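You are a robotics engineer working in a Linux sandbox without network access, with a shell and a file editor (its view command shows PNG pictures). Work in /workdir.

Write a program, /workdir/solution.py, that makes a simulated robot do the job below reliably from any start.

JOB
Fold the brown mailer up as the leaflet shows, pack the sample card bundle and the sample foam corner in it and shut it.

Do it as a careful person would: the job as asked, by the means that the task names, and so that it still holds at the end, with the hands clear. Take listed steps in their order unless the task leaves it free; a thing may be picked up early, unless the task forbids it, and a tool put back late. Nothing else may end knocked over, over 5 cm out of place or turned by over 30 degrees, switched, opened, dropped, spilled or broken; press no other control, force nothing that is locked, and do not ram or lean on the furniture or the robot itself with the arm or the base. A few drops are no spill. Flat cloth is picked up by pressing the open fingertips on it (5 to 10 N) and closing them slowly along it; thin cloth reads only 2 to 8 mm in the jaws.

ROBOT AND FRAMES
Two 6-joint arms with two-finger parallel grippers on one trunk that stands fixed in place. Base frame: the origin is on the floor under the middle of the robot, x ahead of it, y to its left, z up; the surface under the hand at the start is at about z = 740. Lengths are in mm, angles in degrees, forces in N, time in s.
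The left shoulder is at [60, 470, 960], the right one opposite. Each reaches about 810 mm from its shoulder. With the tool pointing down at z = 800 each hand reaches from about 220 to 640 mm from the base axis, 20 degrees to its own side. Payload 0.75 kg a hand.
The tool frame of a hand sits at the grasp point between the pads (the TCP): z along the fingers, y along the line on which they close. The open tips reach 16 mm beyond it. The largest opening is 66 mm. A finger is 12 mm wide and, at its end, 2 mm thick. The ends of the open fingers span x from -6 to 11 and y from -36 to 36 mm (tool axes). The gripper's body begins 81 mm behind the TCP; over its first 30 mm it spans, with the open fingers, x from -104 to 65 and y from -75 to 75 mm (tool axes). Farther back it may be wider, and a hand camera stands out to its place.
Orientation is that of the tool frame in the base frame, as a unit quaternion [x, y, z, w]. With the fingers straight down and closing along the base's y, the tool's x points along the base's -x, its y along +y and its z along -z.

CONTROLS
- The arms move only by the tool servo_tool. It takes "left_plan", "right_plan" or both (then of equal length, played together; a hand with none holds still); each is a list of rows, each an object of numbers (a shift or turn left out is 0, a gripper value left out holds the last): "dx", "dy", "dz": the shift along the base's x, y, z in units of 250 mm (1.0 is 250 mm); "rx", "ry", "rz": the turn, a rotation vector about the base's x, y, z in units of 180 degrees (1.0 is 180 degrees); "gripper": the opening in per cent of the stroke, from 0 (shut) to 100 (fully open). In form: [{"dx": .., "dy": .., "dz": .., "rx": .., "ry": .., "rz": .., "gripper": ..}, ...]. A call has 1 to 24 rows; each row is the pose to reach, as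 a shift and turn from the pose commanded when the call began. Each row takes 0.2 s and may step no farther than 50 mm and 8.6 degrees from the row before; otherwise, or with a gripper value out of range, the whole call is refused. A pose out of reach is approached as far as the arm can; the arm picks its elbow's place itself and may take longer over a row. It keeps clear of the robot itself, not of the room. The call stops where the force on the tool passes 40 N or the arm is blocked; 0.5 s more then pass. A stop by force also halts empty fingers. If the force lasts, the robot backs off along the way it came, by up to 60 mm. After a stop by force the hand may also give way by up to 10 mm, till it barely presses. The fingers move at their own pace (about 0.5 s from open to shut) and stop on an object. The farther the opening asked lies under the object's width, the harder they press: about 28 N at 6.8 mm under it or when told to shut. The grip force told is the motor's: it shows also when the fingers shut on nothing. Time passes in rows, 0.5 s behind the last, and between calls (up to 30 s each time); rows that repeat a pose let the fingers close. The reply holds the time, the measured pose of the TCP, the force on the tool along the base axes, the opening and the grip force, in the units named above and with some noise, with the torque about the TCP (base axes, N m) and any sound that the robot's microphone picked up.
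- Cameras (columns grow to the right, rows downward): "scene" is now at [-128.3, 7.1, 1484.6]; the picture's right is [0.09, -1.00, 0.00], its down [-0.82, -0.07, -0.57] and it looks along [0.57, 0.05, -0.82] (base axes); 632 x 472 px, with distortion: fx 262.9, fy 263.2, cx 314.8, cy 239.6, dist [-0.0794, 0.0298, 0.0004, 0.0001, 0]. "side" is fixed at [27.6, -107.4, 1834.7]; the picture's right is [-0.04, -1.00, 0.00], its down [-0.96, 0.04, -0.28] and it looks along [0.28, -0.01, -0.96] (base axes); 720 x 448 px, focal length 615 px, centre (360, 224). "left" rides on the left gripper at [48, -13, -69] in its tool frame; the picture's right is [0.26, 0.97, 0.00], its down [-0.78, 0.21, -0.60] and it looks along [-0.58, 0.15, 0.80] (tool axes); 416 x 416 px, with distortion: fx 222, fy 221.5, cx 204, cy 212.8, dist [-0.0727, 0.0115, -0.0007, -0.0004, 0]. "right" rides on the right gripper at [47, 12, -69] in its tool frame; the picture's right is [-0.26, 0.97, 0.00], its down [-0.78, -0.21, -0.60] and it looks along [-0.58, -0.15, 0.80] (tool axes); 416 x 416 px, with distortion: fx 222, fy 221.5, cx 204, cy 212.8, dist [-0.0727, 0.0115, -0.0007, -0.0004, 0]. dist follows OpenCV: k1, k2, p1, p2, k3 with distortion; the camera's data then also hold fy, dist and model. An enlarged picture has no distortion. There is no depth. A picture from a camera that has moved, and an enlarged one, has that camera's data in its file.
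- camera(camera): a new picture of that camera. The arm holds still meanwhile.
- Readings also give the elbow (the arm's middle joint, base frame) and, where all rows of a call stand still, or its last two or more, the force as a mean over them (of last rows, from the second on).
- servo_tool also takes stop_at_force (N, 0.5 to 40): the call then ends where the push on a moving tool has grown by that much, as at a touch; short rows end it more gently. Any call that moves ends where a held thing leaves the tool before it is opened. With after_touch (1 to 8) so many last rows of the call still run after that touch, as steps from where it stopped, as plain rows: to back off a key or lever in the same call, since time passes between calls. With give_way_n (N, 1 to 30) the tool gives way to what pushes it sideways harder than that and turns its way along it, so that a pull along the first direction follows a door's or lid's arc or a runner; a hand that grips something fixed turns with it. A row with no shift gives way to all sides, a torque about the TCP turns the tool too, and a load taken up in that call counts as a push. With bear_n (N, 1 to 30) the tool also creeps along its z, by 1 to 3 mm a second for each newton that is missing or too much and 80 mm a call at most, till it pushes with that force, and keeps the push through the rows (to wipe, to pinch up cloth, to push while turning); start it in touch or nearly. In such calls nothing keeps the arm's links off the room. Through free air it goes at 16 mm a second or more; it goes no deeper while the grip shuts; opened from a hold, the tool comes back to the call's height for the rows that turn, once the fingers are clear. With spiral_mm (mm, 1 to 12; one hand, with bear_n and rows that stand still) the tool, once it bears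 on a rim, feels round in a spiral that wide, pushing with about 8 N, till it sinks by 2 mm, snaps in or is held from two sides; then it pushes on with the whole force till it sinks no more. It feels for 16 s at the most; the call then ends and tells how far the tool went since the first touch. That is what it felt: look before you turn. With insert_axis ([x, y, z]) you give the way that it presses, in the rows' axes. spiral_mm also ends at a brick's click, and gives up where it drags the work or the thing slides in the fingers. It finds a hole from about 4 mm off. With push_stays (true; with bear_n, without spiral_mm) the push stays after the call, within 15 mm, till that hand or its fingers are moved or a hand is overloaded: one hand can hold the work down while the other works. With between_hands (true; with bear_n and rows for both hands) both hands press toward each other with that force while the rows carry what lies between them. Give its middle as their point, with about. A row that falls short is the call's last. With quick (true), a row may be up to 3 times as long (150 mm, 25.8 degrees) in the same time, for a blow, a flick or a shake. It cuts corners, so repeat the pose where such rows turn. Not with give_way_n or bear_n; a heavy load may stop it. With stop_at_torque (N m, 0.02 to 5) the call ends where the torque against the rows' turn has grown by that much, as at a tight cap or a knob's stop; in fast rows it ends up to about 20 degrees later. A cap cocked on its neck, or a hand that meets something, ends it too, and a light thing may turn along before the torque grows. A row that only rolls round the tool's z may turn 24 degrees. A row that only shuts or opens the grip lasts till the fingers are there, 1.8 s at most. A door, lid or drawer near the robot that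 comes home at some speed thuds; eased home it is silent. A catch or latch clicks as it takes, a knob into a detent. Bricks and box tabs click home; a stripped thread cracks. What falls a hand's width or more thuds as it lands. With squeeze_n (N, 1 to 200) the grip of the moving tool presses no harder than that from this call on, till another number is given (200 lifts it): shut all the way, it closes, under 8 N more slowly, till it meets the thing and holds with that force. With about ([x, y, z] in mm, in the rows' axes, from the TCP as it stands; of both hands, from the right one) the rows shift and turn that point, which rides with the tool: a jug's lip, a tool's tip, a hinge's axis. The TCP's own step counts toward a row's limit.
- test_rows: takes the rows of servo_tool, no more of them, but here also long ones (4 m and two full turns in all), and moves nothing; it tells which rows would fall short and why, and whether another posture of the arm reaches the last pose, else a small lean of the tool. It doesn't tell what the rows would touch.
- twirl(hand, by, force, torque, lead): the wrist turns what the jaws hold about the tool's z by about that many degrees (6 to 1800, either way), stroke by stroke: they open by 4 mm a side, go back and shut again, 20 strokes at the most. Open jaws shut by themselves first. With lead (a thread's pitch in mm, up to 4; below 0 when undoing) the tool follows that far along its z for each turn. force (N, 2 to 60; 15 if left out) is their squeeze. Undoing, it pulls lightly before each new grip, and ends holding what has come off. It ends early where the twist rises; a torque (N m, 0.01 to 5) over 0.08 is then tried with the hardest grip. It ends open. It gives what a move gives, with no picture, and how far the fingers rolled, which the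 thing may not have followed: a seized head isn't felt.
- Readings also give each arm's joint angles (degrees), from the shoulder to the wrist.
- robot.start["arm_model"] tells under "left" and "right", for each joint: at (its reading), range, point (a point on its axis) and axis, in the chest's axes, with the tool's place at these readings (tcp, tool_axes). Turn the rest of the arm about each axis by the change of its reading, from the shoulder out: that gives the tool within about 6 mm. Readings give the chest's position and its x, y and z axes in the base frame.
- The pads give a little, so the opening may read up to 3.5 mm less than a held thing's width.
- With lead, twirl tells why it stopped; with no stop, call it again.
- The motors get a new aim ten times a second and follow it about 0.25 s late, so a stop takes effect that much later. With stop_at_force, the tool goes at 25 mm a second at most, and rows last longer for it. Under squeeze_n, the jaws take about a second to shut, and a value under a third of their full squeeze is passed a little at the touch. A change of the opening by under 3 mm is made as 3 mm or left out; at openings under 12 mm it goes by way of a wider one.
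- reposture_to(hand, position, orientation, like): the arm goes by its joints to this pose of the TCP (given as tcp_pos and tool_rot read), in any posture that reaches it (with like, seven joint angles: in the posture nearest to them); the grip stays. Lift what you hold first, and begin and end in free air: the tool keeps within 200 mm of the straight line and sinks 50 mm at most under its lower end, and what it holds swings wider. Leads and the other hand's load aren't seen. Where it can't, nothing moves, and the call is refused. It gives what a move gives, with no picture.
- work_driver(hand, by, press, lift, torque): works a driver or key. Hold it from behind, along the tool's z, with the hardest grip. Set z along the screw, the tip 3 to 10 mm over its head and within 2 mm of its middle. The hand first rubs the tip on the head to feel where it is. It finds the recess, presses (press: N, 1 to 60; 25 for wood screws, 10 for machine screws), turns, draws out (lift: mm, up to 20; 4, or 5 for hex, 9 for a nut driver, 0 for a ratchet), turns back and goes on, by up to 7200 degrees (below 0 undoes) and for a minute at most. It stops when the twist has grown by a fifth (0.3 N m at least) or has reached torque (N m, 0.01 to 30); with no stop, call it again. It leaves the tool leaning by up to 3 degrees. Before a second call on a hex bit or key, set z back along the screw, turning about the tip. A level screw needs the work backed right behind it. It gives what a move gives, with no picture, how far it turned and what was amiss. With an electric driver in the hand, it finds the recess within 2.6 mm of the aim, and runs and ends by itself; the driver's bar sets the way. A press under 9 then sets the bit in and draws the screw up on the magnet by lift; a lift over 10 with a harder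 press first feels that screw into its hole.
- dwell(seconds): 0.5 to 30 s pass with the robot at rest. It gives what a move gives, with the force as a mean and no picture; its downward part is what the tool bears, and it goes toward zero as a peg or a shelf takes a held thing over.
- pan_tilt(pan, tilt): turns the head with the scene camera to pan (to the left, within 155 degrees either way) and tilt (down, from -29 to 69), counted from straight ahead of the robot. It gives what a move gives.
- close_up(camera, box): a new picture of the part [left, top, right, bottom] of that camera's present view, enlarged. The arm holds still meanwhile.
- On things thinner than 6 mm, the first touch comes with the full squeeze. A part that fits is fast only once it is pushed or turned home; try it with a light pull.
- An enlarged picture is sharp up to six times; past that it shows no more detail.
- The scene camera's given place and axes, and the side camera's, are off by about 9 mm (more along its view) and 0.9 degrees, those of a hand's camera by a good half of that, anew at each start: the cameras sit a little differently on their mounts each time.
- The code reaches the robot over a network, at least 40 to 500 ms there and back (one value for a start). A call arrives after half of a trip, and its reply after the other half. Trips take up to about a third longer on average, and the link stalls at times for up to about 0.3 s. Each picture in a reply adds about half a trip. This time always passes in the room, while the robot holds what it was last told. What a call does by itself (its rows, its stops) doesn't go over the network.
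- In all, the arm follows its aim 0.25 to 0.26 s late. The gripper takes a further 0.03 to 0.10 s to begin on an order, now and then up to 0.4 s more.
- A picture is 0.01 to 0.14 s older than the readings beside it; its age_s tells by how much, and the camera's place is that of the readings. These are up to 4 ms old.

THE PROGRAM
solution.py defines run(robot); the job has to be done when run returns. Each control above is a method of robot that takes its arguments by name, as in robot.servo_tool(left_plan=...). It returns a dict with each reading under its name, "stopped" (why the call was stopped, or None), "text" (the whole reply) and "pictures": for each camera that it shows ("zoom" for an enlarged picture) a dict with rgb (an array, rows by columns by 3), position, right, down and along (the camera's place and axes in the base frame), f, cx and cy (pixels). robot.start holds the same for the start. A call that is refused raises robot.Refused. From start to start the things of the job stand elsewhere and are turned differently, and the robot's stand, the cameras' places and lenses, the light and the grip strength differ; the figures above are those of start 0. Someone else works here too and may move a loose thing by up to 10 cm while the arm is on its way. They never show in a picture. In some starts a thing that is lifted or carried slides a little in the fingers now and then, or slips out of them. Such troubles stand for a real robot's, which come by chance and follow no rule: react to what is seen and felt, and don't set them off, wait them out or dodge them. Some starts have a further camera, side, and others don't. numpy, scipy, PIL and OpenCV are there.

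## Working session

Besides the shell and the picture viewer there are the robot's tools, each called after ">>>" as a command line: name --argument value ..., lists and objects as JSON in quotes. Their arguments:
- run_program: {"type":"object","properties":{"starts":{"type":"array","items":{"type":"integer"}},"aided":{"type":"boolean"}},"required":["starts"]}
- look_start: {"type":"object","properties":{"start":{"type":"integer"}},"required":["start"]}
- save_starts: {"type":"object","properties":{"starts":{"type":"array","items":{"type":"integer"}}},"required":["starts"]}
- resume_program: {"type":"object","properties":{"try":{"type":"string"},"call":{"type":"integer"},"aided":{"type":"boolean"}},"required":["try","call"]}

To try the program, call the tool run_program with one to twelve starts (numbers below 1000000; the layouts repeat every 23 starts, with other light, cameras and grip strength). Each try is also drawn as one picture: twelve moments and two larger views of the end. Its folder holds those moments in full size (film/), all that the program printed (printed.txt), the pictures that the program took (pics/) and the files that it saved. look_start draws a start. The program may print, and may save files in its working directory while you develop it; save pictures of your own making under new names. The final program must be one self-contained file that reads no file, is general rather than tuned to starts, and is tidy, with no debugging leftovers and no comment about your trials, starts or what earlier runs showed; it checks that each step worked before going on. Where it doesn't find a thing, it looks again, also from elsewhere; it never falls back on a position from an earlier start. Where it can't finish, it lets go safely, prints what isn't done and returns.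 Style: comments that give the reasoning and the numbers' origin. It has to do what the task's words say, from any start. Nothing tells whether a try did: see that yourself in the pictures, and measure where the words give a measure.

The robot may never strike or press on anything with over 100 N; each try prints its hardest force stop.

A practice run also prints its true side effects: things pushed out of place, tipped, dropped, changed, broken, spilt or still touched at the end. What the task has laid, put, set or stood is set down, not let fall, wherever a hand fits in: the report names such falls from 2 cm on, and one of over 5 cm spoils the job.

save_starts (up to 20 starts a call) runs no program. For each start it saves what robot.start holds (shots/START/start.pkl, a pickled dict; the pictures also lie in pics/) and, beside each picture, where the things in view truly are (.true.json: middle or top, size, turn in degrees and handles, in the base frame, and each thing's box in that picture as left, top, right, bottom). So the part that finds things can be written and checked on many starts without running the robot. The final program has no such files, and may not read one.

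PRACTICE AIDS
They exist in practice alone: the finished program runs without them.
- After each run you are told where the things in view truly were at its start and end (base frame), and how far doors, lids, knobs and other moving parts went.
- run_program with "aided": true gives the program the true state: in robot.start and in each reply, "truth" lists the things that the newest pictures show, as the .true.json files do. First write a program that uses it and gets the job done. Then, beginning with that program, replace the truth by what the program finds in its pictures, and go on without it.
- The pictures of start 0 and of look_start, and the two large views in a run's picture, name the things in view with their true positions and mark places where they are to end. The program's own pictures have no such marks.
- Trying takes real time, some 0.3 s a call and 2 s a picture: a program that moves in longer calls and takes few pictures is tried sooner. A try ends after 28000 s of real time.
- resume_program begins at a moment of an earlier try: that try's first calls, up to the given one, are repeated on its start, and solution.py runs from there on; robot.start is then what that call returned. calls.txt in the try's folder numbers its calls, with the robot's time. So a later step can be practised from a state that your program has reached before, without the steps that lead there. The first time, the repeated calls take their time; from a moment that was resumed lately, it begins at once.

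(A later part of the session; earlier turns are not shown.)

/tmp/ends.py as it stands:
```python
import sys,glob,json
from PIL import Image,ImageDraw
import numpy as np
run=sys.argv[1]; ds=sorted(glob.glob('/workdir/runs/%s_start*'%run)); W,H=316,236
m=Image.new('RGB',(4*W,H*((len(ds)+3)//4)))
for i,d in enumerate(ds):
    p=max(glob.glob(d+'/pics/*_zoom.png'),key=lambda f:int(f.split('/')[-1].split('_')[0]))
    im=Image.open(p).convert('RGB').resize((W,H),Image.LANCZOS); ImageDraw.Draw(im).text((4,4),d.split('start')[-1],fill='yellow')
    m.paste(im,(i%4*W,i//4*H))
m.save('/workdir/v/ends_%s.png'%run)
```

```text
truly, at the end (base frame, mm): brown mailer middle [341.0, 14.0, 741.0], turned -88.0 degrees; sample card bundle middle [341.0, 54.0, 751.0], turned -90.0 degrees; brown mailer inside top [345.0, 14.0, 743.0], turned -88.0 degrees; sample foam corner middle [335.0, -7.0, 751.0], turned -89.0 degrees; brown mailer left wall top middle [338.0, 104.0, 804.0], turned to 93.8 degrees (shut 90.0, open 0.0); brown mailer left outer wall middle [337.0, 108.0, 773.0], turned to 89.6 degrees (shut 90.0, open 0.0); brown mailer left front ear middle [306.0, 103.0, 772.0], turned to 89.5 degrees (shut 90.0, open 0.0); brown mailer left inner wall middle [338.0, 101.0, 773.0], turned to 85.5 degrees (shut 90.0, open 0.0); brown mailer left back ear middle [368.0, 106.0, 771.0], turned to 89.5 degrees (shut 90.0, open 0.0); brown mailer left lid wing middle [339.0, 91.0, 780.0], turned to 103.3 degrees (shut 90.0, open 0.0); brown mailer right wall top middle [344.0, -76.0, 804.0], turned to 93.3 degrees (shut 90.0, open 0.0); brown mailer right outer wall middle [344.0, -79.0, 773.0], turned to 89.6 degrees (shut 90.0, open 0.0); brown mailer right front ear middle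 [312.0, -77.0, 772.0], turned to 89.5 degrees (shut 90.0, open 0.0); brown mailer right inner wall middle [344.0, -72.0, 773.0], turned to 86.0 degrees (shut 90.0, open 0.0); brown mailer right lid wing middle [345.0, -66.0, 779.0], turned to 93.7 degrees (shut 90.0, open 0.0); brown mailer right back ear middle [375.0, -75.0, 771.0], turned to 89.5 degrees (shut 90.0, open 0.0)
truly, parts that move: brown mailer left inner wall turns from 90 (shut) to 0 (open) degrees: 0 at the start, 0 to 131.5 on the way, 85.5 at the end; brown mailer left wall top turns from 90 (shut) to 0 (open) degrees: 0 at the start, -0.4 to 95.1 on the way, 93.8 at the end; brown mailer left outer wall turns from 90 (shut) to 0 (open) degrees: -0 at the start, -0 to 90.5 on the way, 89.6 at the end; brown mailer right back ear turns from 90 (shut) to 0 (open) degrees: 0 at the start, -4.3 to 157.2 on the way, 89.5 at the end; brown mailer right outer wall turns from 90 (shut) to 0 (open) degrees: -0 at the start, -0.1 to 90.5 on the way, 89.6 at the end; brown mailer right wall top turns from 90 (shut) to 0 (open) degrees: 0 at the start, -1 to 95 on the way, 93.3 at the end; brown mailer left back ear turns from 90 (shut) to 0 (open) degrees: 0 at the start, -2.6 to 155.9 on the way, 89.5 at the end; brown mailer right inner wall turns from 90 (shut) to 0 (open) degrees: 0 at the start, 0 to 128.8 on the way, 86 at the end
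The mailer is folded, packed and shut.

start 830: the program ran to its end; ended at 1322 s after 690 calls; force stops 0; side effects: none; picture: runs/152_start830/film.png
truly, at the start (base frame, mm): brown mailer middle [254.0, -22.0, 741.0], turned -71.0 degrees; sample card bundle middle [280.0, 314.0, 748.0], turned 172.0 degrees; brown mailer inside top [257.0, -21.0, 743.0], turned -71.0 degrees; sample foam corner middle [371.0, -319.0, 748.0], turned 179.0 degrees; brown mailer right inner wall middle [315.0, -207.0, 741.0], turned to 0.0 degrees (shut 90.0, open 0.0); brown mailer right wall top middle [304.0, -174.0, 741.0], turned to 0.0 degrees (shut 90.0, open 0.0); brown mailer right outer wall middle [293.0, -141.0, 741.0], turned to -0.0 degrees (shut 90.0, open 0.0); brown mailer right back ear middle [372.0, -104.0, 741.0], turned to 0.0 degrees (shut 90.0, open 0.0); brown mailer left back ear middle [299.0, 114.0, 741.0], turned to 0.0 degrees (shut 90.0, open 0.0); brown mailer right front ear middle [208.0, -159.0, 741.0], turned to -0.0 degrees (shut 90.0, open 0.0); brown mailer left lid wing middle [386.0, 133.0, 741.0], turned to 0.0 degrees (shut 90.0, open 0.0); mailer leaflet middle [581.0, -322.0, 873.0], turned -94.0 degrees; brown mailer right lid wing middle [453.0, -67.0, 741.0], turned to 0.0 degrees (shut 90.0, open 0.0); brown mailer left outer wall middle [214.0, 96.0, 741.0], turned to -0.0 degrees (shut 90.0, open 0.0); brown mailer left wall top middle [203.0, 129.0, 741.0], turned to 0.0 degrees (shut 90.0, open 0.0); brown mailer back wall middle [337.0, 6.0, 741.0], turned to -0.0 degrees (shut 90.0, open 0.0)
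truly, at the end (base frame, mm): brown mailer middle [345.0, 9.0, 741.0], turned -93.0 degrees; sample card bundle middle [347.0, 45.0, 751.0], turned 85.0 degrees; brown mailer inside top [349.0, 9.0, 743.0], turned -93.0 degrees; sample foam corner middle [336.0, -17.0, 751.0], turned -92.0 degrees; mailer leaflet middle [581.0, -322.0, 873.0], turned -94.0 degrees; brown mailer left wall top middle [349.0, 99.0, 804.0], turned to 94.0 degrees (shut 90.0, open 0.0); brown mailer left outer wall middle [349.0, 102.0, 773.0], turned to 89.6 degrees (shut 90.0, open 0.0); brown mailer right wall top middle [341.0, -81.0, 804.0], turned to 94.1 degrees (shut 90.0, open 0.0); brown mailer left inner wall middle [349.0, 95.0, 773.0], turned to 85.4 degrees (shut 90.0, open 0.0); brown mailer left back ear middle [380.0, 97.0, 771.0], turned to 89.5 degrees (shut 90.0, open 0.0); brown mailer left lid wing middle [350.0, 85.0, 780.0], turned to 103.2 degrees (shut 90.0, open 0.0); brown mailer right outer wall middle [341.0, -85.0, 773.0], turned to 89.6 degrees (shut 90.0, open 0.0); brown mailer right front ear middle [309.0, -80.0, 772.0], turned to 89.5 degrees (shut 90.0, open 0.0); brown mailer right inner wall middle [341.0, -78.0, 773.0], turned to 85.2 degrees (shut 90.0, open 0.0); brown mailer right back ear middle [372.0, -83.0, 771.0], turned to 89.5 degrees (shut 90.0, open 0.0); brown mailer right lid wing middle [343.0, -72.0, 779.0], turned to 94.0 degrees (shut 90.0, open 0.0)
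truly, parts that move: brown mailer right inner wall turns from 90 (shut) to 0 (open) degrees: 0 at the start, 0 to 128.9 on the way, 85.2 at the end; brown mailer right wall top turns from 90 (shut) to 0 (open) degrees: 0 at the start, -0.5 to 95.1 on the way, 94.1 at the end; brown mailer right outer wall turns from 90 (shut) to 0 (open) degrees: -0 at the start, -0 to 90.6 on the way, 89.6 at the end; brown mailer right back ear turns from 90 (shut) to 0 (open) degrees: 0 at the start, -2.4 to 156.9 on the way, 89.5 at the end; brown mailer left back ear turns from 90 (shut) to 0 (open) degrees: 0 at the start, -1.9 to 155.2 on the way, 89.5 at the end; brown mailer right front ear turns from 90 (shut) to 0 (open) degrees: -0 at the start, -67.5 to 167.9 on the way, 89.5 at the end; brown mailer left lid wing turns from 90 (shut) to 0 (open) degrees: 0 at the start, -14.8 to 172 on the way, 103.2 at the end; brown mailer right lid wing turns from 90 (shut) to 0 (open) degrees: 0 at the start, -4.3 to 172 on the way, 94 at the end
The mailer is folded, packed and shut.

start 831: the program ran to its end; ended at 1360 s after 745 calls; force stops 2, the hardest at 41 N; side effects: none; picture: runs/152_start831/film.png
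truly, at the start (base frame, mm): brown mailer middle [372.0, 7.0, 741.0], turned -53.0 degrees; sample card bundle middle [593.0, 298.0, 748.0], turned -44.0 degrees; brown mailer inside top [375.0, 9.0, 743.0], turned -53.0 degrees; sample foam corner middle [356.0, -371.0, 748.0], turned -116.0 degrees; brown mailer right front ear middle [372.0, -137.0, 741.0], turned to -0.0 degrees (shut 90.0, open 0.0); brown mailer right wall top middle [469.0, -120.0, 741.0], turned to 0.0 degrees (shut 90.0, open 0.0); brown mailer right inner wall middle [489.0, -148.0, 741.0], turned to 0.0 degrees (shut 90.0, open 0.0); brown mailer right outer wall middle [448.0, -93.0, 741.0], turned to -0.0 degrees (shut 90.0, open 0.0); brown mailer front wall middle [302.0, -46.0, 741.0], turned to 0.0 degrees (shut 90.0, open 0.0); brown mailer right back ear middle [511.0, -32.0, 741.0], turned to 0.0 degrees (shut 90.0, open 0.0); brown mailer back wall middle [442.0, 60.0, 741.0], turned to -0.0 degrees (shut 90.0, open 0.0); brown mailer left front ear middle [234.0, 46.0, 741.0], turned to -0.0 degrees (shut 90.0, open 0.0); mailer leaflet middle [721.0, -317.0, 873.0], turned -97.0 degrees; brown mailer right lid wing middle [575.0, 29.0, 741.0], turned to 0.0 degrees (shut 90.0, open 0.0); brown mailer left outer wall middle [297.0, 107.0, 741.0], turned to -0.0 degrees (shut 90.0, open 0.0)
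truly, at the end (base frame, mm): brown mailer middle [355.0, 6.0, 741.0], turned -89.0 degrees; sample card bundle middle [357.0, 43.0, 751.0], turned -91.0 degrees; brown mailer inside top [359.0, 6.0, 743.0], turned -89.0 degrees; sample foam corner middle [351.0, -19.0, 751.0], turned -89.0 degrees; brown mailer left wall top middle [354.0, 96.0, 804.0], turned to 93.9 degrees (shut 90.0, open 0.0); brown mailer right wall top middle [356.0, -84.0, 804.0], turned to 94.1 degrees (shut 90.0, open 0.0); brown mailer left outer wall middle [354.0, 99.0, 773.0], turned to 89.6 degrees (shut 90.0, open 0.0); brown mailer left front ear middle [322.0, 96.0, 772.0], turned to 89.5 degrees (shut 90.0, open 0.0); brown mailer left inner wall middle [354.0, 92.0, 773.0], turned to 85.4 degrees (shut 90.0, open 0.0); brown mailer right front ear middle [324.0, -85.0, 772.0], turned to 89.5 degrees (shut 90.0, open 0.0); brown mailer right outer wall middle [356.0, -88.0, 773.0], turned to 89.6 degrees (shut 90.0, open 0.0); brown mailer left back ear middle [385.0, 96.0, 771.0], turned to 89.5 degrees (shut 90.0, open 0.0); brown mailer left lid wing middle [355.0, 83.0, 780.0], turned to 103.3 degrees (shut 90.0, open 0.0); brown mailer right inner wall middle [356.0, -80.0, 773.0], turned to 85.3 degrees (shut 90.0, open 0.0); brown mailer right lid wing middle [357.0, -75.0, 779.0], turned to 93.3 degrees (shut 90.0, open 0.0); brown mailer right back ear middle [387.0, -84.0, 771.0], turned to 89.5 degrees (shut 90.0, open 0.0)
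truly, parts that move: brown mailer right front ear turns from 90 (shut) to 0 (open) degrees: -0 at the start, -53.1 to 170.4 on the way, 89.5 at the end; brown mailer right wall top turns from 90 (shut) to 0 (open) degrees: 0 at the start, -13.8 to 95 on the way, 94.1 at the end; brown mailer right inner wall turns from 90 (shut) to 0 (open) degrees: 0 at the start, 0 to 136.5 on the way, 85.3 at the end; brown mailer right outer wall turns from 90 (shut) to 0 (open) degrees: -0 at the start, -0.1 to 90.7 on the way, 89.6 at the end; brown mailer front wall turns from 90 (shut) to 0 (open) degrees: 0 at the start, 0 to 155 on the way, 89.3 at the end; brown mailer right back ear turns from 90 (shut) to 0 (open) degrees: 0 at the start, -4.9 to 157 on the way, 89.5 at the end; brown mailer back wall turns from 90 (shut) to 0 (open) degrees: -0 at the start, -0.1 to 124.4 on the way, 90.2 at the end; brown mailer left front ear turns from 90 (shut) to 0 (open) degrees: -0 at the start, -53.1 to 167.5 on the way, 89.5 at the end
The mailer is folded, packed and shut.

start 832: the program ran to its end; ended at 1271 s after 702 calls; force stops 2, the hardest at 44 N; side effects: none; picture: runs/152_start832/film.png
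truly, at the start (base frame, mm): brown mailer middle [354.0, 116.0, 741.0], turned -79.0 degrees; sample card bundle middle [606.0, 333.0, 748.0], turned -4.0 degrees; brown mailer inside top [358.0, 116.0, 743.0], turned -79.0 degrees; sample foam corner middle [311.0, -274.0, 748.0], turned -94.0 degrees; brown mailer right inner wall middle [390.0, -75.0, 741.0], turned to 0.0 degrees (shut 90.0, open 0.0); brown mailer right wall top middle [384.0, -41.0, 741.0], turned to 0.0 degrees (shut 90.0, open 0.0); brown mailer right outer wall middle [377.0, -7.0, 741.0], turned to -0.0 degrees (shut 90.0, open 0.0); brown mailer right front ear middle [290.0, -13.0, 741.0], turned to -0.0 degrees (shut 90.0, open 0.0); brown mailer right back ear middle [460.0, 19.0, 741.0], turned to 0.0 degrees (shut 90.0, open 0.0); brown mailer front wall middle [268.0, 100.0, 741.0], turned to 0.0 degrees (shut 90.0, open 0.0); brown mailer back wall middle [441.0, 132.0, 741.0], turned to -0.0 degrees (shut 90.0, open 0.0); brown mailer right lid wing middle [545.0, 44.0, 741.0], turned to 0.0 degrees (shut 90.0, open 0.0); brown mailer lid middle [526.0, 148.0, 741.0], turned to -0.0 degrees (shut 90.0, open 0.0); mailer leaflet middle [697.0, -169.0, 873.0], turned -93.0 degrees; brown mailer left front ear middle [248.0, 213.0, 741.0], turned to -0.0 degrees (shut 90.0, open 0.0); brown mailer left outer wall middle [331.0, 239.0, 741.0], turned to -0.0 degrees (shut 90.0, open 0.0)
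truly, at the end (base frame, mm): brown mailer middle [348.0, 5.0, 741.0], turned -91.0 degrees; sample card bundle middle [350.0, 43.0, 751.0], turned -92.0 degrees; brown mailer inside top [352.0, 5.0, 743.0], turned -91.0 degrees; sample foam corner middle [344.0, -17.0, 751.0], turned -92.0 degrees; brown mailer left wall top middle [349.0, 95.0, 804.0], turned to 93.9 degrees (shut 90.0, open 0.0); brown mailer right wall top middle [347.0, -85.0, 804.0], turned to 94.0 degrees (shut 90.0, open 0.0); brown mailer left outer wall middle [349.0, 99.0, 773.0], turned to 89.6 degrees (shut 90.0, open 0.0); brown mailer left front ear middle [318.0, 96.0, 772.0], turned to 89.5 degrees (shut 90.0, open 0.0); brown mailer left inner wall middle [349.0, 92.0, 773.0], turned to 85.4 degrees (shut 90.0, open 0.0); brown mailer right outer wall middle [347.0, -88.0, 773.0], turned to 89.6 degrees (shut 90.0, open 0.0); brown mailer left back ear middle [380.0, 95.0, 771.0], turned to 89.5 degrees (shut 90.0, open 0.0); brown mailer right front ear middle [315.0, -84.0, 772.0], turned to 89.5 degrees (shut 90.0, open 0.0); brown mailer left lid wing middle [350.0, 82.0, 780.0], turned to 103.2 degrees (shut 90.0, open 0.0); brown mailer right inner wall middle [347.0, -81.0, 773.0], turned to 85.3 degrees (shut 90.0, open 0.0); brown mailer right lid wing middle [348.0, -75.0, 779.0], turned to 93.5 degrees (shut 90.0, open 0.0); brown mailer right back ear middle [378.0, -85.0, 771.0], turned to 89.5 degrees (shut 90.0, open 0.0)
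truly, parts that move: brown mailer right inner wall turns from 90 (shut) to 0 (open) degrees: 0 at the start, -0.6 to 131.1 on the way, 85.3 at the end; brown mailer right wall top turns from 90 (shut) to 0 (open) degrees: 0 at the start, -0.6 to 95 on the way, 94 at the end; brown mailer right outer wall turns from 90 (shut) to 0 (open) degrees: -0 at the start, -0 to 90.5 on the way, 89.6 at the end; brown mailer right front ear turns from 90 (shut) to 0 (open) degrees: -0 at the start, -62.5 to 164.8 on the way, 89.5 at the end; brown mailer right back ear turns from 90 (shut) to 0 (open) degrees: 0 at the start, -4.8 to 156.3 on the way, 89.5 at the end; brown mailer front wall turns from 90 (shut) to 0 (open) degrees: 0 at the start, 0 to 157.6 on the way, 89.4 at the end; brown mailer back wall turns from 90 (shut) to 0 (open) degrees: -0 at the start, -0.1 to 125.9 on the way, 90 at the end; brown mailer right lid wing turns from 90 (shut) to 0 (open) degrees: 0 at the start, -3.9 to 172 on the way, 93.5 at the end
The mailer is folded, packed and shut.

start 833: the program ran to its end; ended at 1456 s after 778 calls; force stops 0; side effects: none; picture: runs/152_start833/film.png
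truly, at the start (base frame, mm): brown mailer middle [347.0, -48.0, 741.0], turned -77.0 degrees; sample card bundle middle [448.0, 329.0, 748.0], turned -13.0 degrees; brown mailer inside top [351.0, -47.0, 743.0], turned -77.0 degrees; sample foam corner middle [416.0, -348.0, 748.0], turned -65.0 degrees; brown mailer left outer wall middle [320.0, 74.0, 741.0], turned to -0.0 degrees (shut 90.0, open 0.0); brown mailer left wall top middle [312.0, 108.0, 741.0], turned to 0.0 degrees (shut 90.0, open 0.0); brown mailer left inner wall middle [305.0, 142.0, 741.0], turned to 0.0 degrees (shut 90.0, open 0.0); brown mailer left back ear middle [407.0, 83.0, 741.0], turned to 0.0 degrees (shut 90.0, open 0.0); brown mailer left front ear middle [238.0, 45.0, 741.0], turned to -0.0 degrees (shut 90.0, open 0.0); brown mailer left lid wing middle [495.0, 93.0, 741.0], turned to 0.0 degrees (shut 90.0, open 0.0); brown mailer back wall middle [433.0, -28.0, 741.0], turned to -0.0 degrees (shut 90.0, open 0.0); brown mailer right wall top middle [382.0, -204.0, 741.0], turned to 0.0 degrees (shut 90.0, open 0.0); brown mailer right inner wall middle [390.0, -237.0, 741.0], turned to 0.0 degrees (shut 90.0, open 0.0); brown mailer right outer wall middle [375.0, -170.0, 741.0], turned to -0.0 degrees (shut 90.0, open 0.0); brown mailer right front ear middle [288.0, -179.0, 741.0], turned to -0.0 degrees (shut 90.0, open 0.0); brown mailer front wall middle [262.0, -67.0, 741.0], turned to 0.0 degrees (shut 90.0, open 0.0)
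truly, at the end (base frame, mm): brown mailer middle [329.0, 9.0, 741.0], turned -91.0 degrees; sample card bundle middle [334.0, 47.0, 751.0], turned -94.0 degrees; brown mailer inside top [333.0, 9.0, 743.0], turned -91.0 degrees; sample foam corner middle [318.0, -13.0, 751.0], turned -93.0 degrees; brown mailer left wall top middle [331.0, 99.0, 804.0], turned to 94.0 degrees (shut 90.0, open 0.0); brown mailer left outer wall middle [331.0, 102.0, 773.0], turned to 89.6 degrees (shut 90.0, open 0.0); brown mailer left front ear middle [299.0, 100.0, 772.0], turned to 89.5 degrees (shut 90.0, open 0.0); brown mailer right wall top middle [327.0, -81.0, 804.0], turned to 93.7 degrees (shut 90.0, open 0.0); brown mailer left inner wall middle [331.0, 95.0, 773.0], turned to 85.3 degrees (shut 90.0, open 0.0); brown mailer left back ear middle [362.0, 98.0, 771.0], turned to 89.5 degrees (shut 90.0, open 0.0); brown mailer left lid wing middle [332.0, 85.0, 780.0], turned to 103.2 degrees (shut 90.0, open 0.0); brown mailer right outer wall middle [327.0, -85.0, 773.0], turned to 89.6 degrees (shut 90.0, open 0.0); brown mailer right front ear middle [295.0, -80.0, 772.0], turned to 89.5 degrees (shut 90.0, open 0.0); brown mailer right inner wall middle [327.0, -78.0, 773.0], turned to 85.7 degrees (shut 90.0, open 0.0); brown mailer right back ear middle [358.0, -82.0, 771.0], turned to 89.5 degrees (shut 90.0, open 0.0); brown mailer right lid wing middle [328.0, -72.0, 779.0], turned to 93.3 degrees (shut 90.0, open 0.0)
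truly, parts that move: brown mailer left outer wall turns from 90 (shut) to 0 (open) degrees: -0 at the start, -0 to 90.5 on the way, 89.6 at the end; brown mailer left wall top turns from 90 (shut) to 0 (open) degrees: 0 at the start, -0.6 to 95 on the way, 94 at the end; brown mailer left inner wall turns from 90 (shut) to 0 (open) degrees: 0 at the start, -0.6 to 132.4 on the way, 85.3 at the end; brown mailer left back ear turns from 90 (shut) to 0 (open) degrees: 0 at the start, -2.1 to 156 on the way, 89.5 at the end; brown mailer left front ear turns from 90 (shut) to 0 (open) degrees: -0 at the start, -67.4 to 167.3 on the way, 89.5 at the end; brown mailer left lid wing turns from 90 (shut) to 0 (open) degrees: 0 at the start, -14 to 172 on the way, 103.2 at the end; brown mailer back wall turns from 90 (shut) to 0 (open) degrees: -0 at the start, -0.5 to 126.3 on the way, 90 at the end; brown mailer right wall top turns from 90 (shut) to 0 (open) degrees: 0 at the start, -0.8 to 95 on the way, 93.7 at the end
The mailer is folded, packed and shut.

start 834: the program ran to its end; ended at 1283 s after 706 calls; force stops 0; side effects: none; picture: runs/152_start834/film.png
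truly, at the start (base frame, mm): brown mailer middle [331.0, 21.0, 741.0], turned -57.0 degrees; sample card bundle middle [296.0, 357.0, 748.0], turned -144.0 degrees; brown mailer inside top [334.0, 24.0, 743.0], turned -57.0 degrees; sample foam corner middle [429.0, -278.0, 748.0], turned -140.0 degrees; brown mailer right front ear middle [321.0, -122.0, 741.0], turned to -0.0 degrees (shut 90.0, open 0.0); brown mailer left lid wing middle [420.0, 205.0, 741.0], turned to 0.0 degrees (shut 90.0, open 0.0); brown mailer right outer wall middle [399.0, -83.0, 741.0], turned to -0.0 degrees (shut 90.0, open 0.0); brown mailer right wall top middle [418.0, -113.0, 741.0], turned to 0.0 degrees (shut 90.0, open 0.0); brown mailer right inner wall middle [437.0, -141.0, 741.0], turned to 0.0 degrees (shut 90.0, open 0.0); brown mailer left back ear middle [340.0, 165.0, 741.0], turned to 0.0 degrees (shut 90.0, open 0.0); brown mailer lid middle [477.0, 117.0, 741.0], turned to -0.0 degrees (shut 90.0, open 0.0); brown mailer front wall middle [257.0, -27.0, 741.0], turned to 0.0 degrees (shut 90.0, open 0.0); brown mailer tuck flap middle [546.0, 162.0, 741.0], turned to -0.0 degrees (shut 90.0, open 0.0); brown mailer back wall middle [405.0, 70.0, 741.0], turned to -0.0 degrees (shut 90.0, open 0.0); brown mailer right back ear middle [466.0, -28.0, 741.0], turned to 0.0 degrees (shut 90.0, open 0.0); brown mailer left outer wall middle [262.0, 126.0, 741.0], turned to -0.0 degrees (shut 90.0, open 0.0)
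truly, at the end (base frame, mm): brown mailer middle [358.0, 9.0, 741.0], turned -92.0 degrees; sample card bundle middle [361.0, 46.0, 751.0], turned -93.0 degrees; brown mailer inside top [362.0, 9.0, 743.0], turned -92.0 degrees; sample foam corner middle [350.0, -17.0, 751.0], turned -90.0 degrees; brown mailer left wall top middle [360.0, 99.0, 804.0], turned to 93.9 degrees (shut 90.0, open 0.0); brown mailer left front ear middle [328.0, 100.0, 772.0], turned to 89.5 degrees (shut 90.0, open 0.0); brown mailer right wall top middle [355.0, -81.0, 804.0], turned to 94.1 degrees (shut 90.0, open 0.0); brown mailer left outer wall middle [360.0, 102.0, 773.0], turned to 89.6 degrees (shut 90.0, open 0.0); brown mailer left inner wall middle [360.0, 95.0, 773.0], turned to 85.4 degrees (shut 90.0, open 0.0); brown mailer right outer wall middle [355.0, -85.0, 773.0], turned to 89.6 degrees (shut 90.0, open 0.0); brown mailer left back ear middle [391.0, 98.0, 771.0], turned to 89.5 degrees (shut 90.0, open 0.0); brown mailer left lid wing middle [361.0, 85.0, 780.0], turned to 103.3 degrees (shut 90.0, open 0.0); brown mailer right front ear middle [323.0, -80.0, 772.0], turned to 89.5 degrees (shut 90.0, open 0.0); brown mailer right inner wall middle [355.0, -77.0, 773.0], turned to 85.2 degrees (shut 90.0, open 0.0); brown mailer right back ear middle [386.0, -82.0, 771.0], turned to 89.5 degrees (shut 90.0, open 0.0); brown mailer right lid wing middle [356.0, -72.0, 779.0], turned to 93.0 degrees (shut 90.0, open 0.0)
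truly, parts that move: brown mailer right front ear turns from 90 (shut) to 0 (open) degrees: -0 at the start, -71.3 to 167.2 on the way, 89.5 at the end; brown mailer left lid wing turns from 90 (shut) to 0 (open) degrees: 0 at the start, -14.1 to 172 on the way, 103.3 at the end; brown mailer right outer wall turns from 90 (shut) to 0 (open) degrees: -0 at the start, -0 to 90.5 on the way, 89.6 at the end; brown mailer right wall top turns from 90 (shut) to 0 (open) degrees: 0 at the start, -0.8 to 95 on the way, 94.1 at the end; brown mailer right inner wall turns from 90 (shut) to 0 (open) degrees: 0 at the start, 0 to 130.7 on the way, 85.2 at the end; brown mailer left back ear turns from 90 (shut) to 0 (open) degrees: 0 at the start, -2.3 to 155.4 on the way, 89.5 at the end; brown mailer lid turns from 90 (shut) to 0 (open) degrees: -0 at the start, -18.4 to 91.3 on the way, 91.3 at the end; brown mailer front wall turns from 90 (shut) to 0 (open) degrees: 0 at the start, 0 to 160.3 on the way, 89.3 at the end
The mailer is folded, packed and shut.

start 835: the program ran to its end; ended at 1335 s after 682 calls; force stops 0; side effects: none; picture: runs/152_start835/film.png
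truly, at the start (base frame, mm): brown mailer middle [323.0, 23.0, 741.0], turned -92.0 degrees; sample card bundle middle [466.0, 232.0, 748.0], turned 36.0 degrees; brown mailer inside top [327.0, 23.0, 743.0], turned -92.0 degrees; sample foam corner middle [463.0, -242.0, 748.0], turned -61.0 degrees; brown mailer left outer wall middle [327.0, 148.0, 741.0], turned to -0.0 degrees (shut 90.0, open 0.0); brown mailer left wall top middle [329.0, 183.0, 741.0], turned to 0.0 degrees (shut 90.0, open 0.0); brown mailer left inner wall middle [330.0, 217.0, 741.0], turned to 0.0 degrees (shut 90.0, open 0.0); brown mailer left front ear middle [240.0, 141.0, 741.0], turned to -0.0 degrees (shut 90.0, open 0.0); brown mailer left back ear middle [414.0, 135.0, 741.0], turned to 0.0 degrees (shut 90.0, open 0.0); brown mailer right front ear middle [232.0, -88.0, 741.0], turned to -0.0 degrees (shut 90.0, open 0.0); brown mailer right outer wall middle [318.0, -102.0, 741.0], turned to -0.0 degrees (shut 90.0, open 0.0); brown mailer right wall top middle [316.0, -137.0, 741.0], turned to 0.0 degrees (shut 90.0, open 0.0); brown mailer right inner wall middle [315.0, -171.0, 741.0], turned to 0.0 degrees (shut 90.0, open 0.0); brown mailer front wall middle [235.0, 26.0, 741.0], turned to 0.0 degrees (shut 90.0, open 0.0); brown mailer back wall middle [411.0, 20.0, 741.0], turned to -0.0 degrees (shut 90.0, open 0.0); brown mailer left lid wing middle [501.0, 122.0, 741.0], turned to 0.0 degrees (shut 90.0, open 0.0)
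truly, at the end (base frame, mm): brown mailer middle [347.0, 3.0, 741.0], turned -91.0 degrees; sample card bundle middle [353.0, 42.0, 751.0], turned -93.0 degrees; brown mailer inside top [351.0, 3.0, 743.0], turned -91.0 degrees; sample foam corner middle [342.0, -19.0, 751.0], turned -93.0 degrees; brown mailer left wall top middle [349.0, 93.0, 804.0], turned to 94.2 degrees (shut 90.0, open 0.0); brown mailer right wall top middle [345.0, -87.0, 804.0], turned to 94.1 degrees (shut 90.0, open 0.0); brown mailer left front ear middle [317.0, 94.0, 772.0], turned to 89.5 degrees (shut 90.0, open 0.0); brown mailer left outer wall middle [349.0, 96.0, 773.0], turned to 89.6 degrees (shut 90.0, open 0.0); brown mailer right outer wall middle [345.0, -91.0, 773.0], turned to 89.6 degrees (shut 90.0, open 0.0); brown mailer right front ear middle [313.0, -87.0, 772.0], turned to 89.5 degrees (shut 90.0, open 0.0); brown mailer left inner wall middle [349.0, 89.0, 773.0], turned to 85.2 degrees (shut 90.0, open 0.0); brown mailer right inner wall middle [345.0, -83.0, 773.0], turned to 85.3 degrees (shut 90.0, open 0.0); brown mailer right back ear middle [376.0, -88.0, 771.0], turned to 89.5 degrees (shut 90.0, open 0.0); brown mailer right lid wing middle [346.0, -78.0, 779.0], turned to 93.9 degrees (shut 90.0, open 0.0); brown mailer left back ear middle [380.0, 92.0, 771.0], turned to 89.5 degrees (shut 90.0, open 0.0); brown mailer left lid wing middle [350.0, 80.0, 780.0], turned to 103.3 degrees (shut 90.0, open 0.0)
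truly, parts that move: brown mailer left outer wall turns from 90 (shut) to 0 (open) degrees: -0 at the start, -0.1 to 90.5 on the way, 89.6 at the end; brown mailer left wall top turns from 90 (shut) to 0 (open) degrees: 0 at the start, -0.4 to 95 on the way, 94.2 at the end; brown mailer left inner wall turns from 90 (shut) to 0 (open) degrees: 0 at the start, 0 to 133.2 on the way, 85.2 at the end; brown mailer left front ear turns from 90 (shut) to 0 (open) degrees: -0 at the start, -67.2 to 167.8 on the way, 89.5 at the end; brown mailer left back ear turns from 90 (shut) to 0 (open) degrees: 0 at the start, -2.4 to 155.8 on the way, 89.5 at the end; brown mailer right front ear turns from 90 (shut) to 0 (open) degrees: -0 at the start, -67.2 to 165.8 on the way, 89.5 at the end; brown mailer right outer wall turns from 90 (shut) to 0 (open) degrees: -0 at the start, -0.1 to 90.5 on the way, 89.6 at the end; brown mailer right wall top turns from 90 (shut) to 0 (open) degrees: 0 at the start, -0.9 to 95 on the way, 94.1 at the end
The mailer is folded, packed and shut.

start 836: the program ran to its end; ended at 1394 s after 718 calls; force stops 0; side effects: none; picture: runs/152_start836/film.png
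truly, at the start (base frame, mm): brown mailer middle [319.0, -35.0, 741.0], turned -72.0 degrees; sample card bundle middle [301.0, 401.0, 748.0], turned -92.0 degrees; brown mailer inside top [323.0, -34.0, 743.0], turned -72.0 degrees; sample foam corner middle [373.0, -326.0, 748.0], turned -100.0 degrees; brown mailer right wall top middle [368.0, -188.0, 741.0], turned to 0.0 degrees (shut 90.0, open 0.0); brown mailer right inner wall middle [378.0, -220.0, 741.0], turned to 0.0 degrees (shut 90.0, open 0.0); brown mailer right outer wall middle [357.0, -154.0, 741.0], turned to -0.0 degrees (shut 90.0, open 0.0); brown mailer right front ear middle [272.0, -171.0, 741.0], turned to -0.0 degrees (shut 90.0, open 0.0); brown mailer left back ear middle [367.0, 101.0, 741.0], turned to 0.0 degrees (shut 90.0, open 0.0); brown mailer left outer wall middle [281.0, 84.0, 741.0], turned to -0.0 degrees (shut 90.0, open 0.0); brown mailer right back ear middle [437.0, -118.0, 741.0], turned to 0.0 degrees (shut 90.0, open 0.0); brown mailer left wall top middle [270.0, 117.0, 741.0], turned to 0.0 degrees (shut 90.0, open 0.0); brown mailer left inner wall middle [260.0, 150.0, 741.0], turned to 0.0 degrees (shut 90.0, open 0.0); brown mailer left lid wing middle [454.0, 118.0, 741.0], turned to 0.0 degrees (shut 90.0, open 0.0); brown mailer back wall middle [403.0, -8.0, 741.0], turned to -0.0 degrees (shut 90.0, open 0.0); brown mailer left front ear middle [202.0, 48.0, 741.0], turned to -0.0 degrees (shut 90.0, open 0.0)
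truly, at the end (base frame, mm): brown mailer middle [348.0, 1.0, 741.0], turned -91.0 degrees; sample card bundle middle [350.0, 41.0, 751.0], turned -92.0 degrees; brown mailer inside top [352.0, 1.0, 743.0], turned -91.0 degrees; sample foam corner middle [340.0, -19.0, 751.0], turned -92.0 degrees; brown mailer right wall top middle [347.0, -89.0, 804.0], turned to 94.1 degrees (shut 90.0, open 0.0); brown mailer left wall top middle [349.0, 92.0, 804.0], turned to 94.1 degrees (shut 90.0, open 0.0); brown mailer right outer wall middle [347.0, -92.0, 773.0], turned to 89.6 degrees (shut 90.0, open 0.0); brown mailer right front ear middle [315.0, -88.0, 772.0], turned to 89.5 degrees (shut 90.0, open 0.0); brown mailer left outer wall middle [349.0, 95.0, 773.0], turned to 89.6 degrees (shut 90.0, open 0.0); brown mailer left front ear middle [317.0, 92.0, 772.0], turned to 89.5 degrees (shut 90.0, open 0.0); brown mailer right inner wall middle [347.0, -85.0, 773.0], turned to 85.2 degrees (shut 90.0, open 0.0); brown mailer right lid wing middle [348.0, -79.0, 779.0], turned to 93.8 degrees (shut 90.0, open 0.0); brown mailer right back ear middle [378.0, -89.0, 771.0], turned to 89.5 degrees (shut 90.0, open 0.0); brown mailer left inner wall middle [349.0, 88.0, 773.0], turned to 85.3 degrees (shut 90.0, open 0.0); brown mailer left back ear middle [380.0, 91.0, 771.0], turned to 89.5 degrees (shut 90.0, open 0.0); brown mailer left lid wing middle [350.0, 78.0, 780.0], turned to 103.2 degrees (shut 90.0, open 0.0)
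truly, parts that move: brown mailer right wall top turns from 90 (shut) to 0 (open) degrees: 0 at the start, -0.8 to 95.1 on the way, 94.1 at the end; brown mailer right inner wall turns from 90 (shut) to 0 (open) degrees: 0 at the start, 0 to 129.5 on the way, 85.2 at the end; brown mailer right outer wall turns from 90 (shut) to 0 (open) degrees: -0 at the start, -0 to 90.5 on the way, 89.6 at the end; brown mailer right front ear turns from 90 (shut) to 0 (open) degrees: -0 at the start, -76.5 to 168.3 on the way, 89.5 at the end; brown mailer left back ear turns from 90 (shut) to 0 (open) degrees: 0 at the start, -1.7 to 156.8 on the way, 89.5 at the end; brown mailer left outer wall turns from 90 (shut) to 0 (open) degrees: -0 at the start, -0 to 90.4 on the way, 89.6 at the end; brown mailer right back ear turns from 90 (shut) to 0 (open) degrees: 0 at the start, -5.6 to 157.4 on the way, 89.5 at the end; brown mailer left wall top turns from 90 (shut) to 0 (open) degrees: 0 at the start, -0.7 to 95 on the way, 94.1 at the end
The mailer is folded, packed and shut.

start 837: the program ran to its end; ended at 1718 s after 768 calls; force stops 0; side effects: none; picture: runs/152_start837/film.png
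truly, at the start (base frame, mm): brown mailer middle [311.0, -40.0, 741.0], turned -162.0 degrees; sample card bundle middle [613.0, 189.0, 748.0], turned 93.0 degrees; brown mailer inside top [312.0, -43.0, 743.0], turned -162.0 degrees; sample foam corner middle [239.0, -383.0, 748.0], turned 166.0 degrees; mailer leaflet middle [296.0, -602.0, 873.0], turned -135.0 degrees; brown mailer tuck flap middle [389.0, -285.0, 741.0], turned to -0.0 degrees (shut 90.0, open 0.0); brown mailer lid middle [364.0, -206.0, 741.0], turned to -0.0 degrees (shut 90.0, open 0.0); brown mailer right lid wing middle [264.0, -238.0, 741.0], turned to 0.0 degrees (shut 90.0, open 0.0); brown mailer left lid wing middle [464.0, -174.0, 741.0], turned to 0.0 degrees (shut 90.0, open 0.0); brown mailer back wall middle [338.0, -124.0, 741.0], turned to -0.0 degrees (shut 90.0, open 0.0)
truly, at the end (base frame, mm): brown mailer middle [347.0, -46.0, 741.0], turned -91.0 degrees; sample card bundle middle [348.0, -6.0, 751.0], turned 83.0 degrees; brown mailer inside top [351.0, -46.0, 743.0], turned -91.0 degrees; sample foam corner middle [355.0, -68.0, 751.0], turned 174.0 degrees; mailer leaflet middle [296.0, -602.0, 873.0], turned -135.0 degrees; brown mailer right wall top middle [345.0, -136.0, 804.0], turned to 93.8 degrees (shut 90.0, open 0.0); brown mailer right outer wall middle [345.0, -139.0, 773.0], turned to 89.6 degrees (shut 90.0, open 0.0); brown mailer right front ear middle [313.0, -135.0, 772.0], turned to 89.5 degrees (shut 90.0, open 0.0); brown mailer right inner wall middle [345.0, -132.0, 773.0], turned to 85.6 degrees (shut 90.0, open 0.0); brown mailer right lid wing middle [346.0, -126.0, 779.0], turned to 95.1 degrees (shut 90.0, open 0.0); brown mailer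 right back ear middle [376.0, -136.0, 771.0], turned to 89.5 degrees (shut 90.0, open 0.0); brown mailer lid middle [347.0, -46.0, 802.0], turned to 91.3 degrees (shut 90.0, open 0.0); brown mailer left wall top middle [349.0, 45.0, 804.0], turned to 94.2 degrees (shut 90.0, open 0.0); brown mailer front wall middle [290.0, -44.0, 773.0], turned to 89.3 degrees (shut 90.0, open 0.0); brown mailer left outer wall middle [349.0, 48.0, 773.0], turned to 89.6 degrees (shut 90.0, open 0.0); brown mailer tuck flap middle [293.0, -44.0, 772.0], turned to 88.3 degrees (shut 90.0, open 0.0)
truly, parts that move: brown mailer tuck flap turns from 90 (shut) to 0 (open) degrees: -0 at the start, -0 to 127.9 on the way, 88.3 at the end; brown mailer lid turns from 90 (shut) to 0 (open) degrees: -0 at the start, -21.4 to 91.3 on the way, 91.3 at the end; brown mailer right lid wing turns from 90 (shut) to 0 (open) degrees: 0 at the start, -3.4 to 172 on the way, 95.1 at the end; brown mailer left lid wing turns from 90 (shut) to 0 (open) degrees: 0 at the start, -14.4 to 172 on the way, 103.3 at the end; brown mailer back wall turns from 90 (shut) to 0 (open) degrees: -0 at the start, -0.5 to 130.2 on the way, 91.1 at the end; brown mailer left front ear turns from 90 (shut) to 0 (open) degrees: -0 at the start, -48.5 to 168.8 on the way, 89.5 at the end; brown mailer front wall turns from 90 (shut) to 0 (open) degrees: 0 at the start, -0.3 to 153.7 on the way, 89.3 at the end; brown mailer right back ear turns from 90 (shut) to 0 (open) degrees: 0 at the start, -2.5 to 157.6 on the way, 89.5 at the end
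The mailer is folded, packed and shut.

start 838: the program ran to its end; ended at 1350 s after 731 calls; force stops 0; side effects: none; picture: runs/152_start838/film.png
truly, at the start (base frame, mm): brown mailer middle [312.0, -55.0, 741.0], turned -58.0 degrees; sample card bundle middle [401.0, 231.0, 748.0], turned -147.0 degrees; brown mailer inside top [316.0, -53.0, 743.0], turned -58.0 degrees; sample foam corner middle [317.0, -408.0, 748.0], turned -80.0 degrees; brown mailer right inner wall middle [414.0, -220.0, 741.0], turned to 0.0 degrees (shut 90.0, open 0.0); brown mailer right wall top middle [396.0, -191.0, 741.0], turned to 0.0 degrees (shut 90.0, open 0.0); mailer leaflet middle [605.0, -372.0, 873.0], turned -91.0 degrees; brown mailer right outer wall middle [378.0, -162.0, 741.0], turned to -0.0 degrees (shut 90.0, open 0.0); brown mailer right front ear middle [299.0, -199.0, 741.0], turned to -0.0 degrees (shut 90.0, open 0.0); brown mailer right back ear middle [447.0, -108.0, 741.0], turned to 0.0 degrees (shut 90.0, open 0.0); brown mailer left outer wall middle [247.0, 51.0, 741.0], turned to -0.0 degrees (shut 90.0, open 0.0); brown mailer left wall top middle [229.0, 81.0, 741.0], turned to 0.0 degrees (shut 90.0, open 0.0); brown mailer left back ear middle [326.0, 88.0, 741.0], turned to 0.0 degrees (shut 90.0, open 0.0); brown mailer left inner wall middle [211.0, 110.0, 741.0], turned to 0.0 degrees (shut 90.0, open 0.0); brown mailer right lid wing middle [517.0, -53.0, 741.0], turned to 0.0 degrees (shut 90.0, open 0.0); brown mailer left front ear middle [178.0, -3.0, 741.0], turned to -0.0 degrees (shut 90.0, open 0.0)
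truly, at the end (base frame, mm): brown mailer middle [346.0, 6.0, 741.0], turned -91.0 degrees; sample card bundle middle [348.0, 44.0, 751.0], turned -92.0 degrees; brown mailer inside top [350.0, 6.0, 743.0], turned -91.0 degrees; sample foam corner middle [337.0, -17.0, 751.0], turned -91.0 degrees; mailer leaflet middle [605.0, -372.0, 873.0], turned -91.0 degrees; brown mailer left wall top middle [348.0, 96.0, 804.0], turned to 93.8 degrees (shut 90.0, open 0.0); brown mailer right wall top middle [343.0, -84.0, 804.0], turned to 94.2 degrees (shut 90.0, open 0.0); brown mailer left front ear middle [316.0, 97.0, 772.0], turned to 89.5 degrees (shut 90.0, open 0.0); brown mailer left outer wall middle [348.0, 99.0, 773.0], turned to 89.6 degrees (shut 90.0, open 0.0); brown mailer left inner wall middle [348.0, 92.0, 773.0], turned to 85.5 degrees (shut 90.0, open 0.0); brown mailer right outer wall middle [343.0, -88.0, 773.0], turned to 89.6 degrees (shut 90.0, open 0.0); brown mailer right front ear middle [312.0, -83.0, 772.0], turned to 89.5 degrees (shut 90.0, open 0.0); brown mailer left back ear middle [379.0, 95.0, 771.0], turned to 89.5 degrees (shut 90.0, open 0.0); brown mailer left lid wing middle [349.0, 83.0, 780.0], turned to 103.2 degrees (shut 90.0, open 0.0); brown mailer right inner wall middle [344.0, -80.0, 773.0], turned to 85.1 degrees (shut 90.0, open 0.0); brown mailer right back ear middle [374.0, -85.0, 771.0], turned to 89.5 degrees (shut 90.0, open 0.0)
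truly, parts that move: brown mailer right inner wall turns from 90 (shut) to 0 (open) degrees: 0 at the start, 0 to 130 on the way, 85.1 at the end; brown mailer right wall top turns from 90 (shut) to 0 (open) degrees: 0 at the start, -0.9 to 95.1 on the way, 94.2 at the end; brown mailer right outer wall turns from 90 (shut) to 0 (open) degrees: -0 at the start, -0 to 90.5 on the way, 89.6 at the end; brown mailer right front ear turns from 90 (shut) to 0 (open) degrees: -0 at the start, -75.7 to 168.1 on the way, 89.5 at the end; brown mailer right back ear turns from 90 (shut) to 0 (open) degrees: 0 at the start, -4.7 to 157 on the way, 89.5 at the end; brown mailer left outer wall turns from 90 (shut) to 0 (open) degrees: -0 at the start, -0 to 90.5 on the way, 89.6 at the end; brown mailer left wall top turns from 90 (shut) to 0 (open) degrees: 0 at the start, -1.1 to 95 on the way, 93.8 at the end; brown mailer left back ear turns from 90 (shut) to 0 (open) degrees: 0 at the start, -2.3 to 156.6 on the way, 89.5 at the end
The mailer is folded, packed and shut.
```

```bash
cd /workdir; python3 /tmp/ends.py 152
```

```text
(no output)
```

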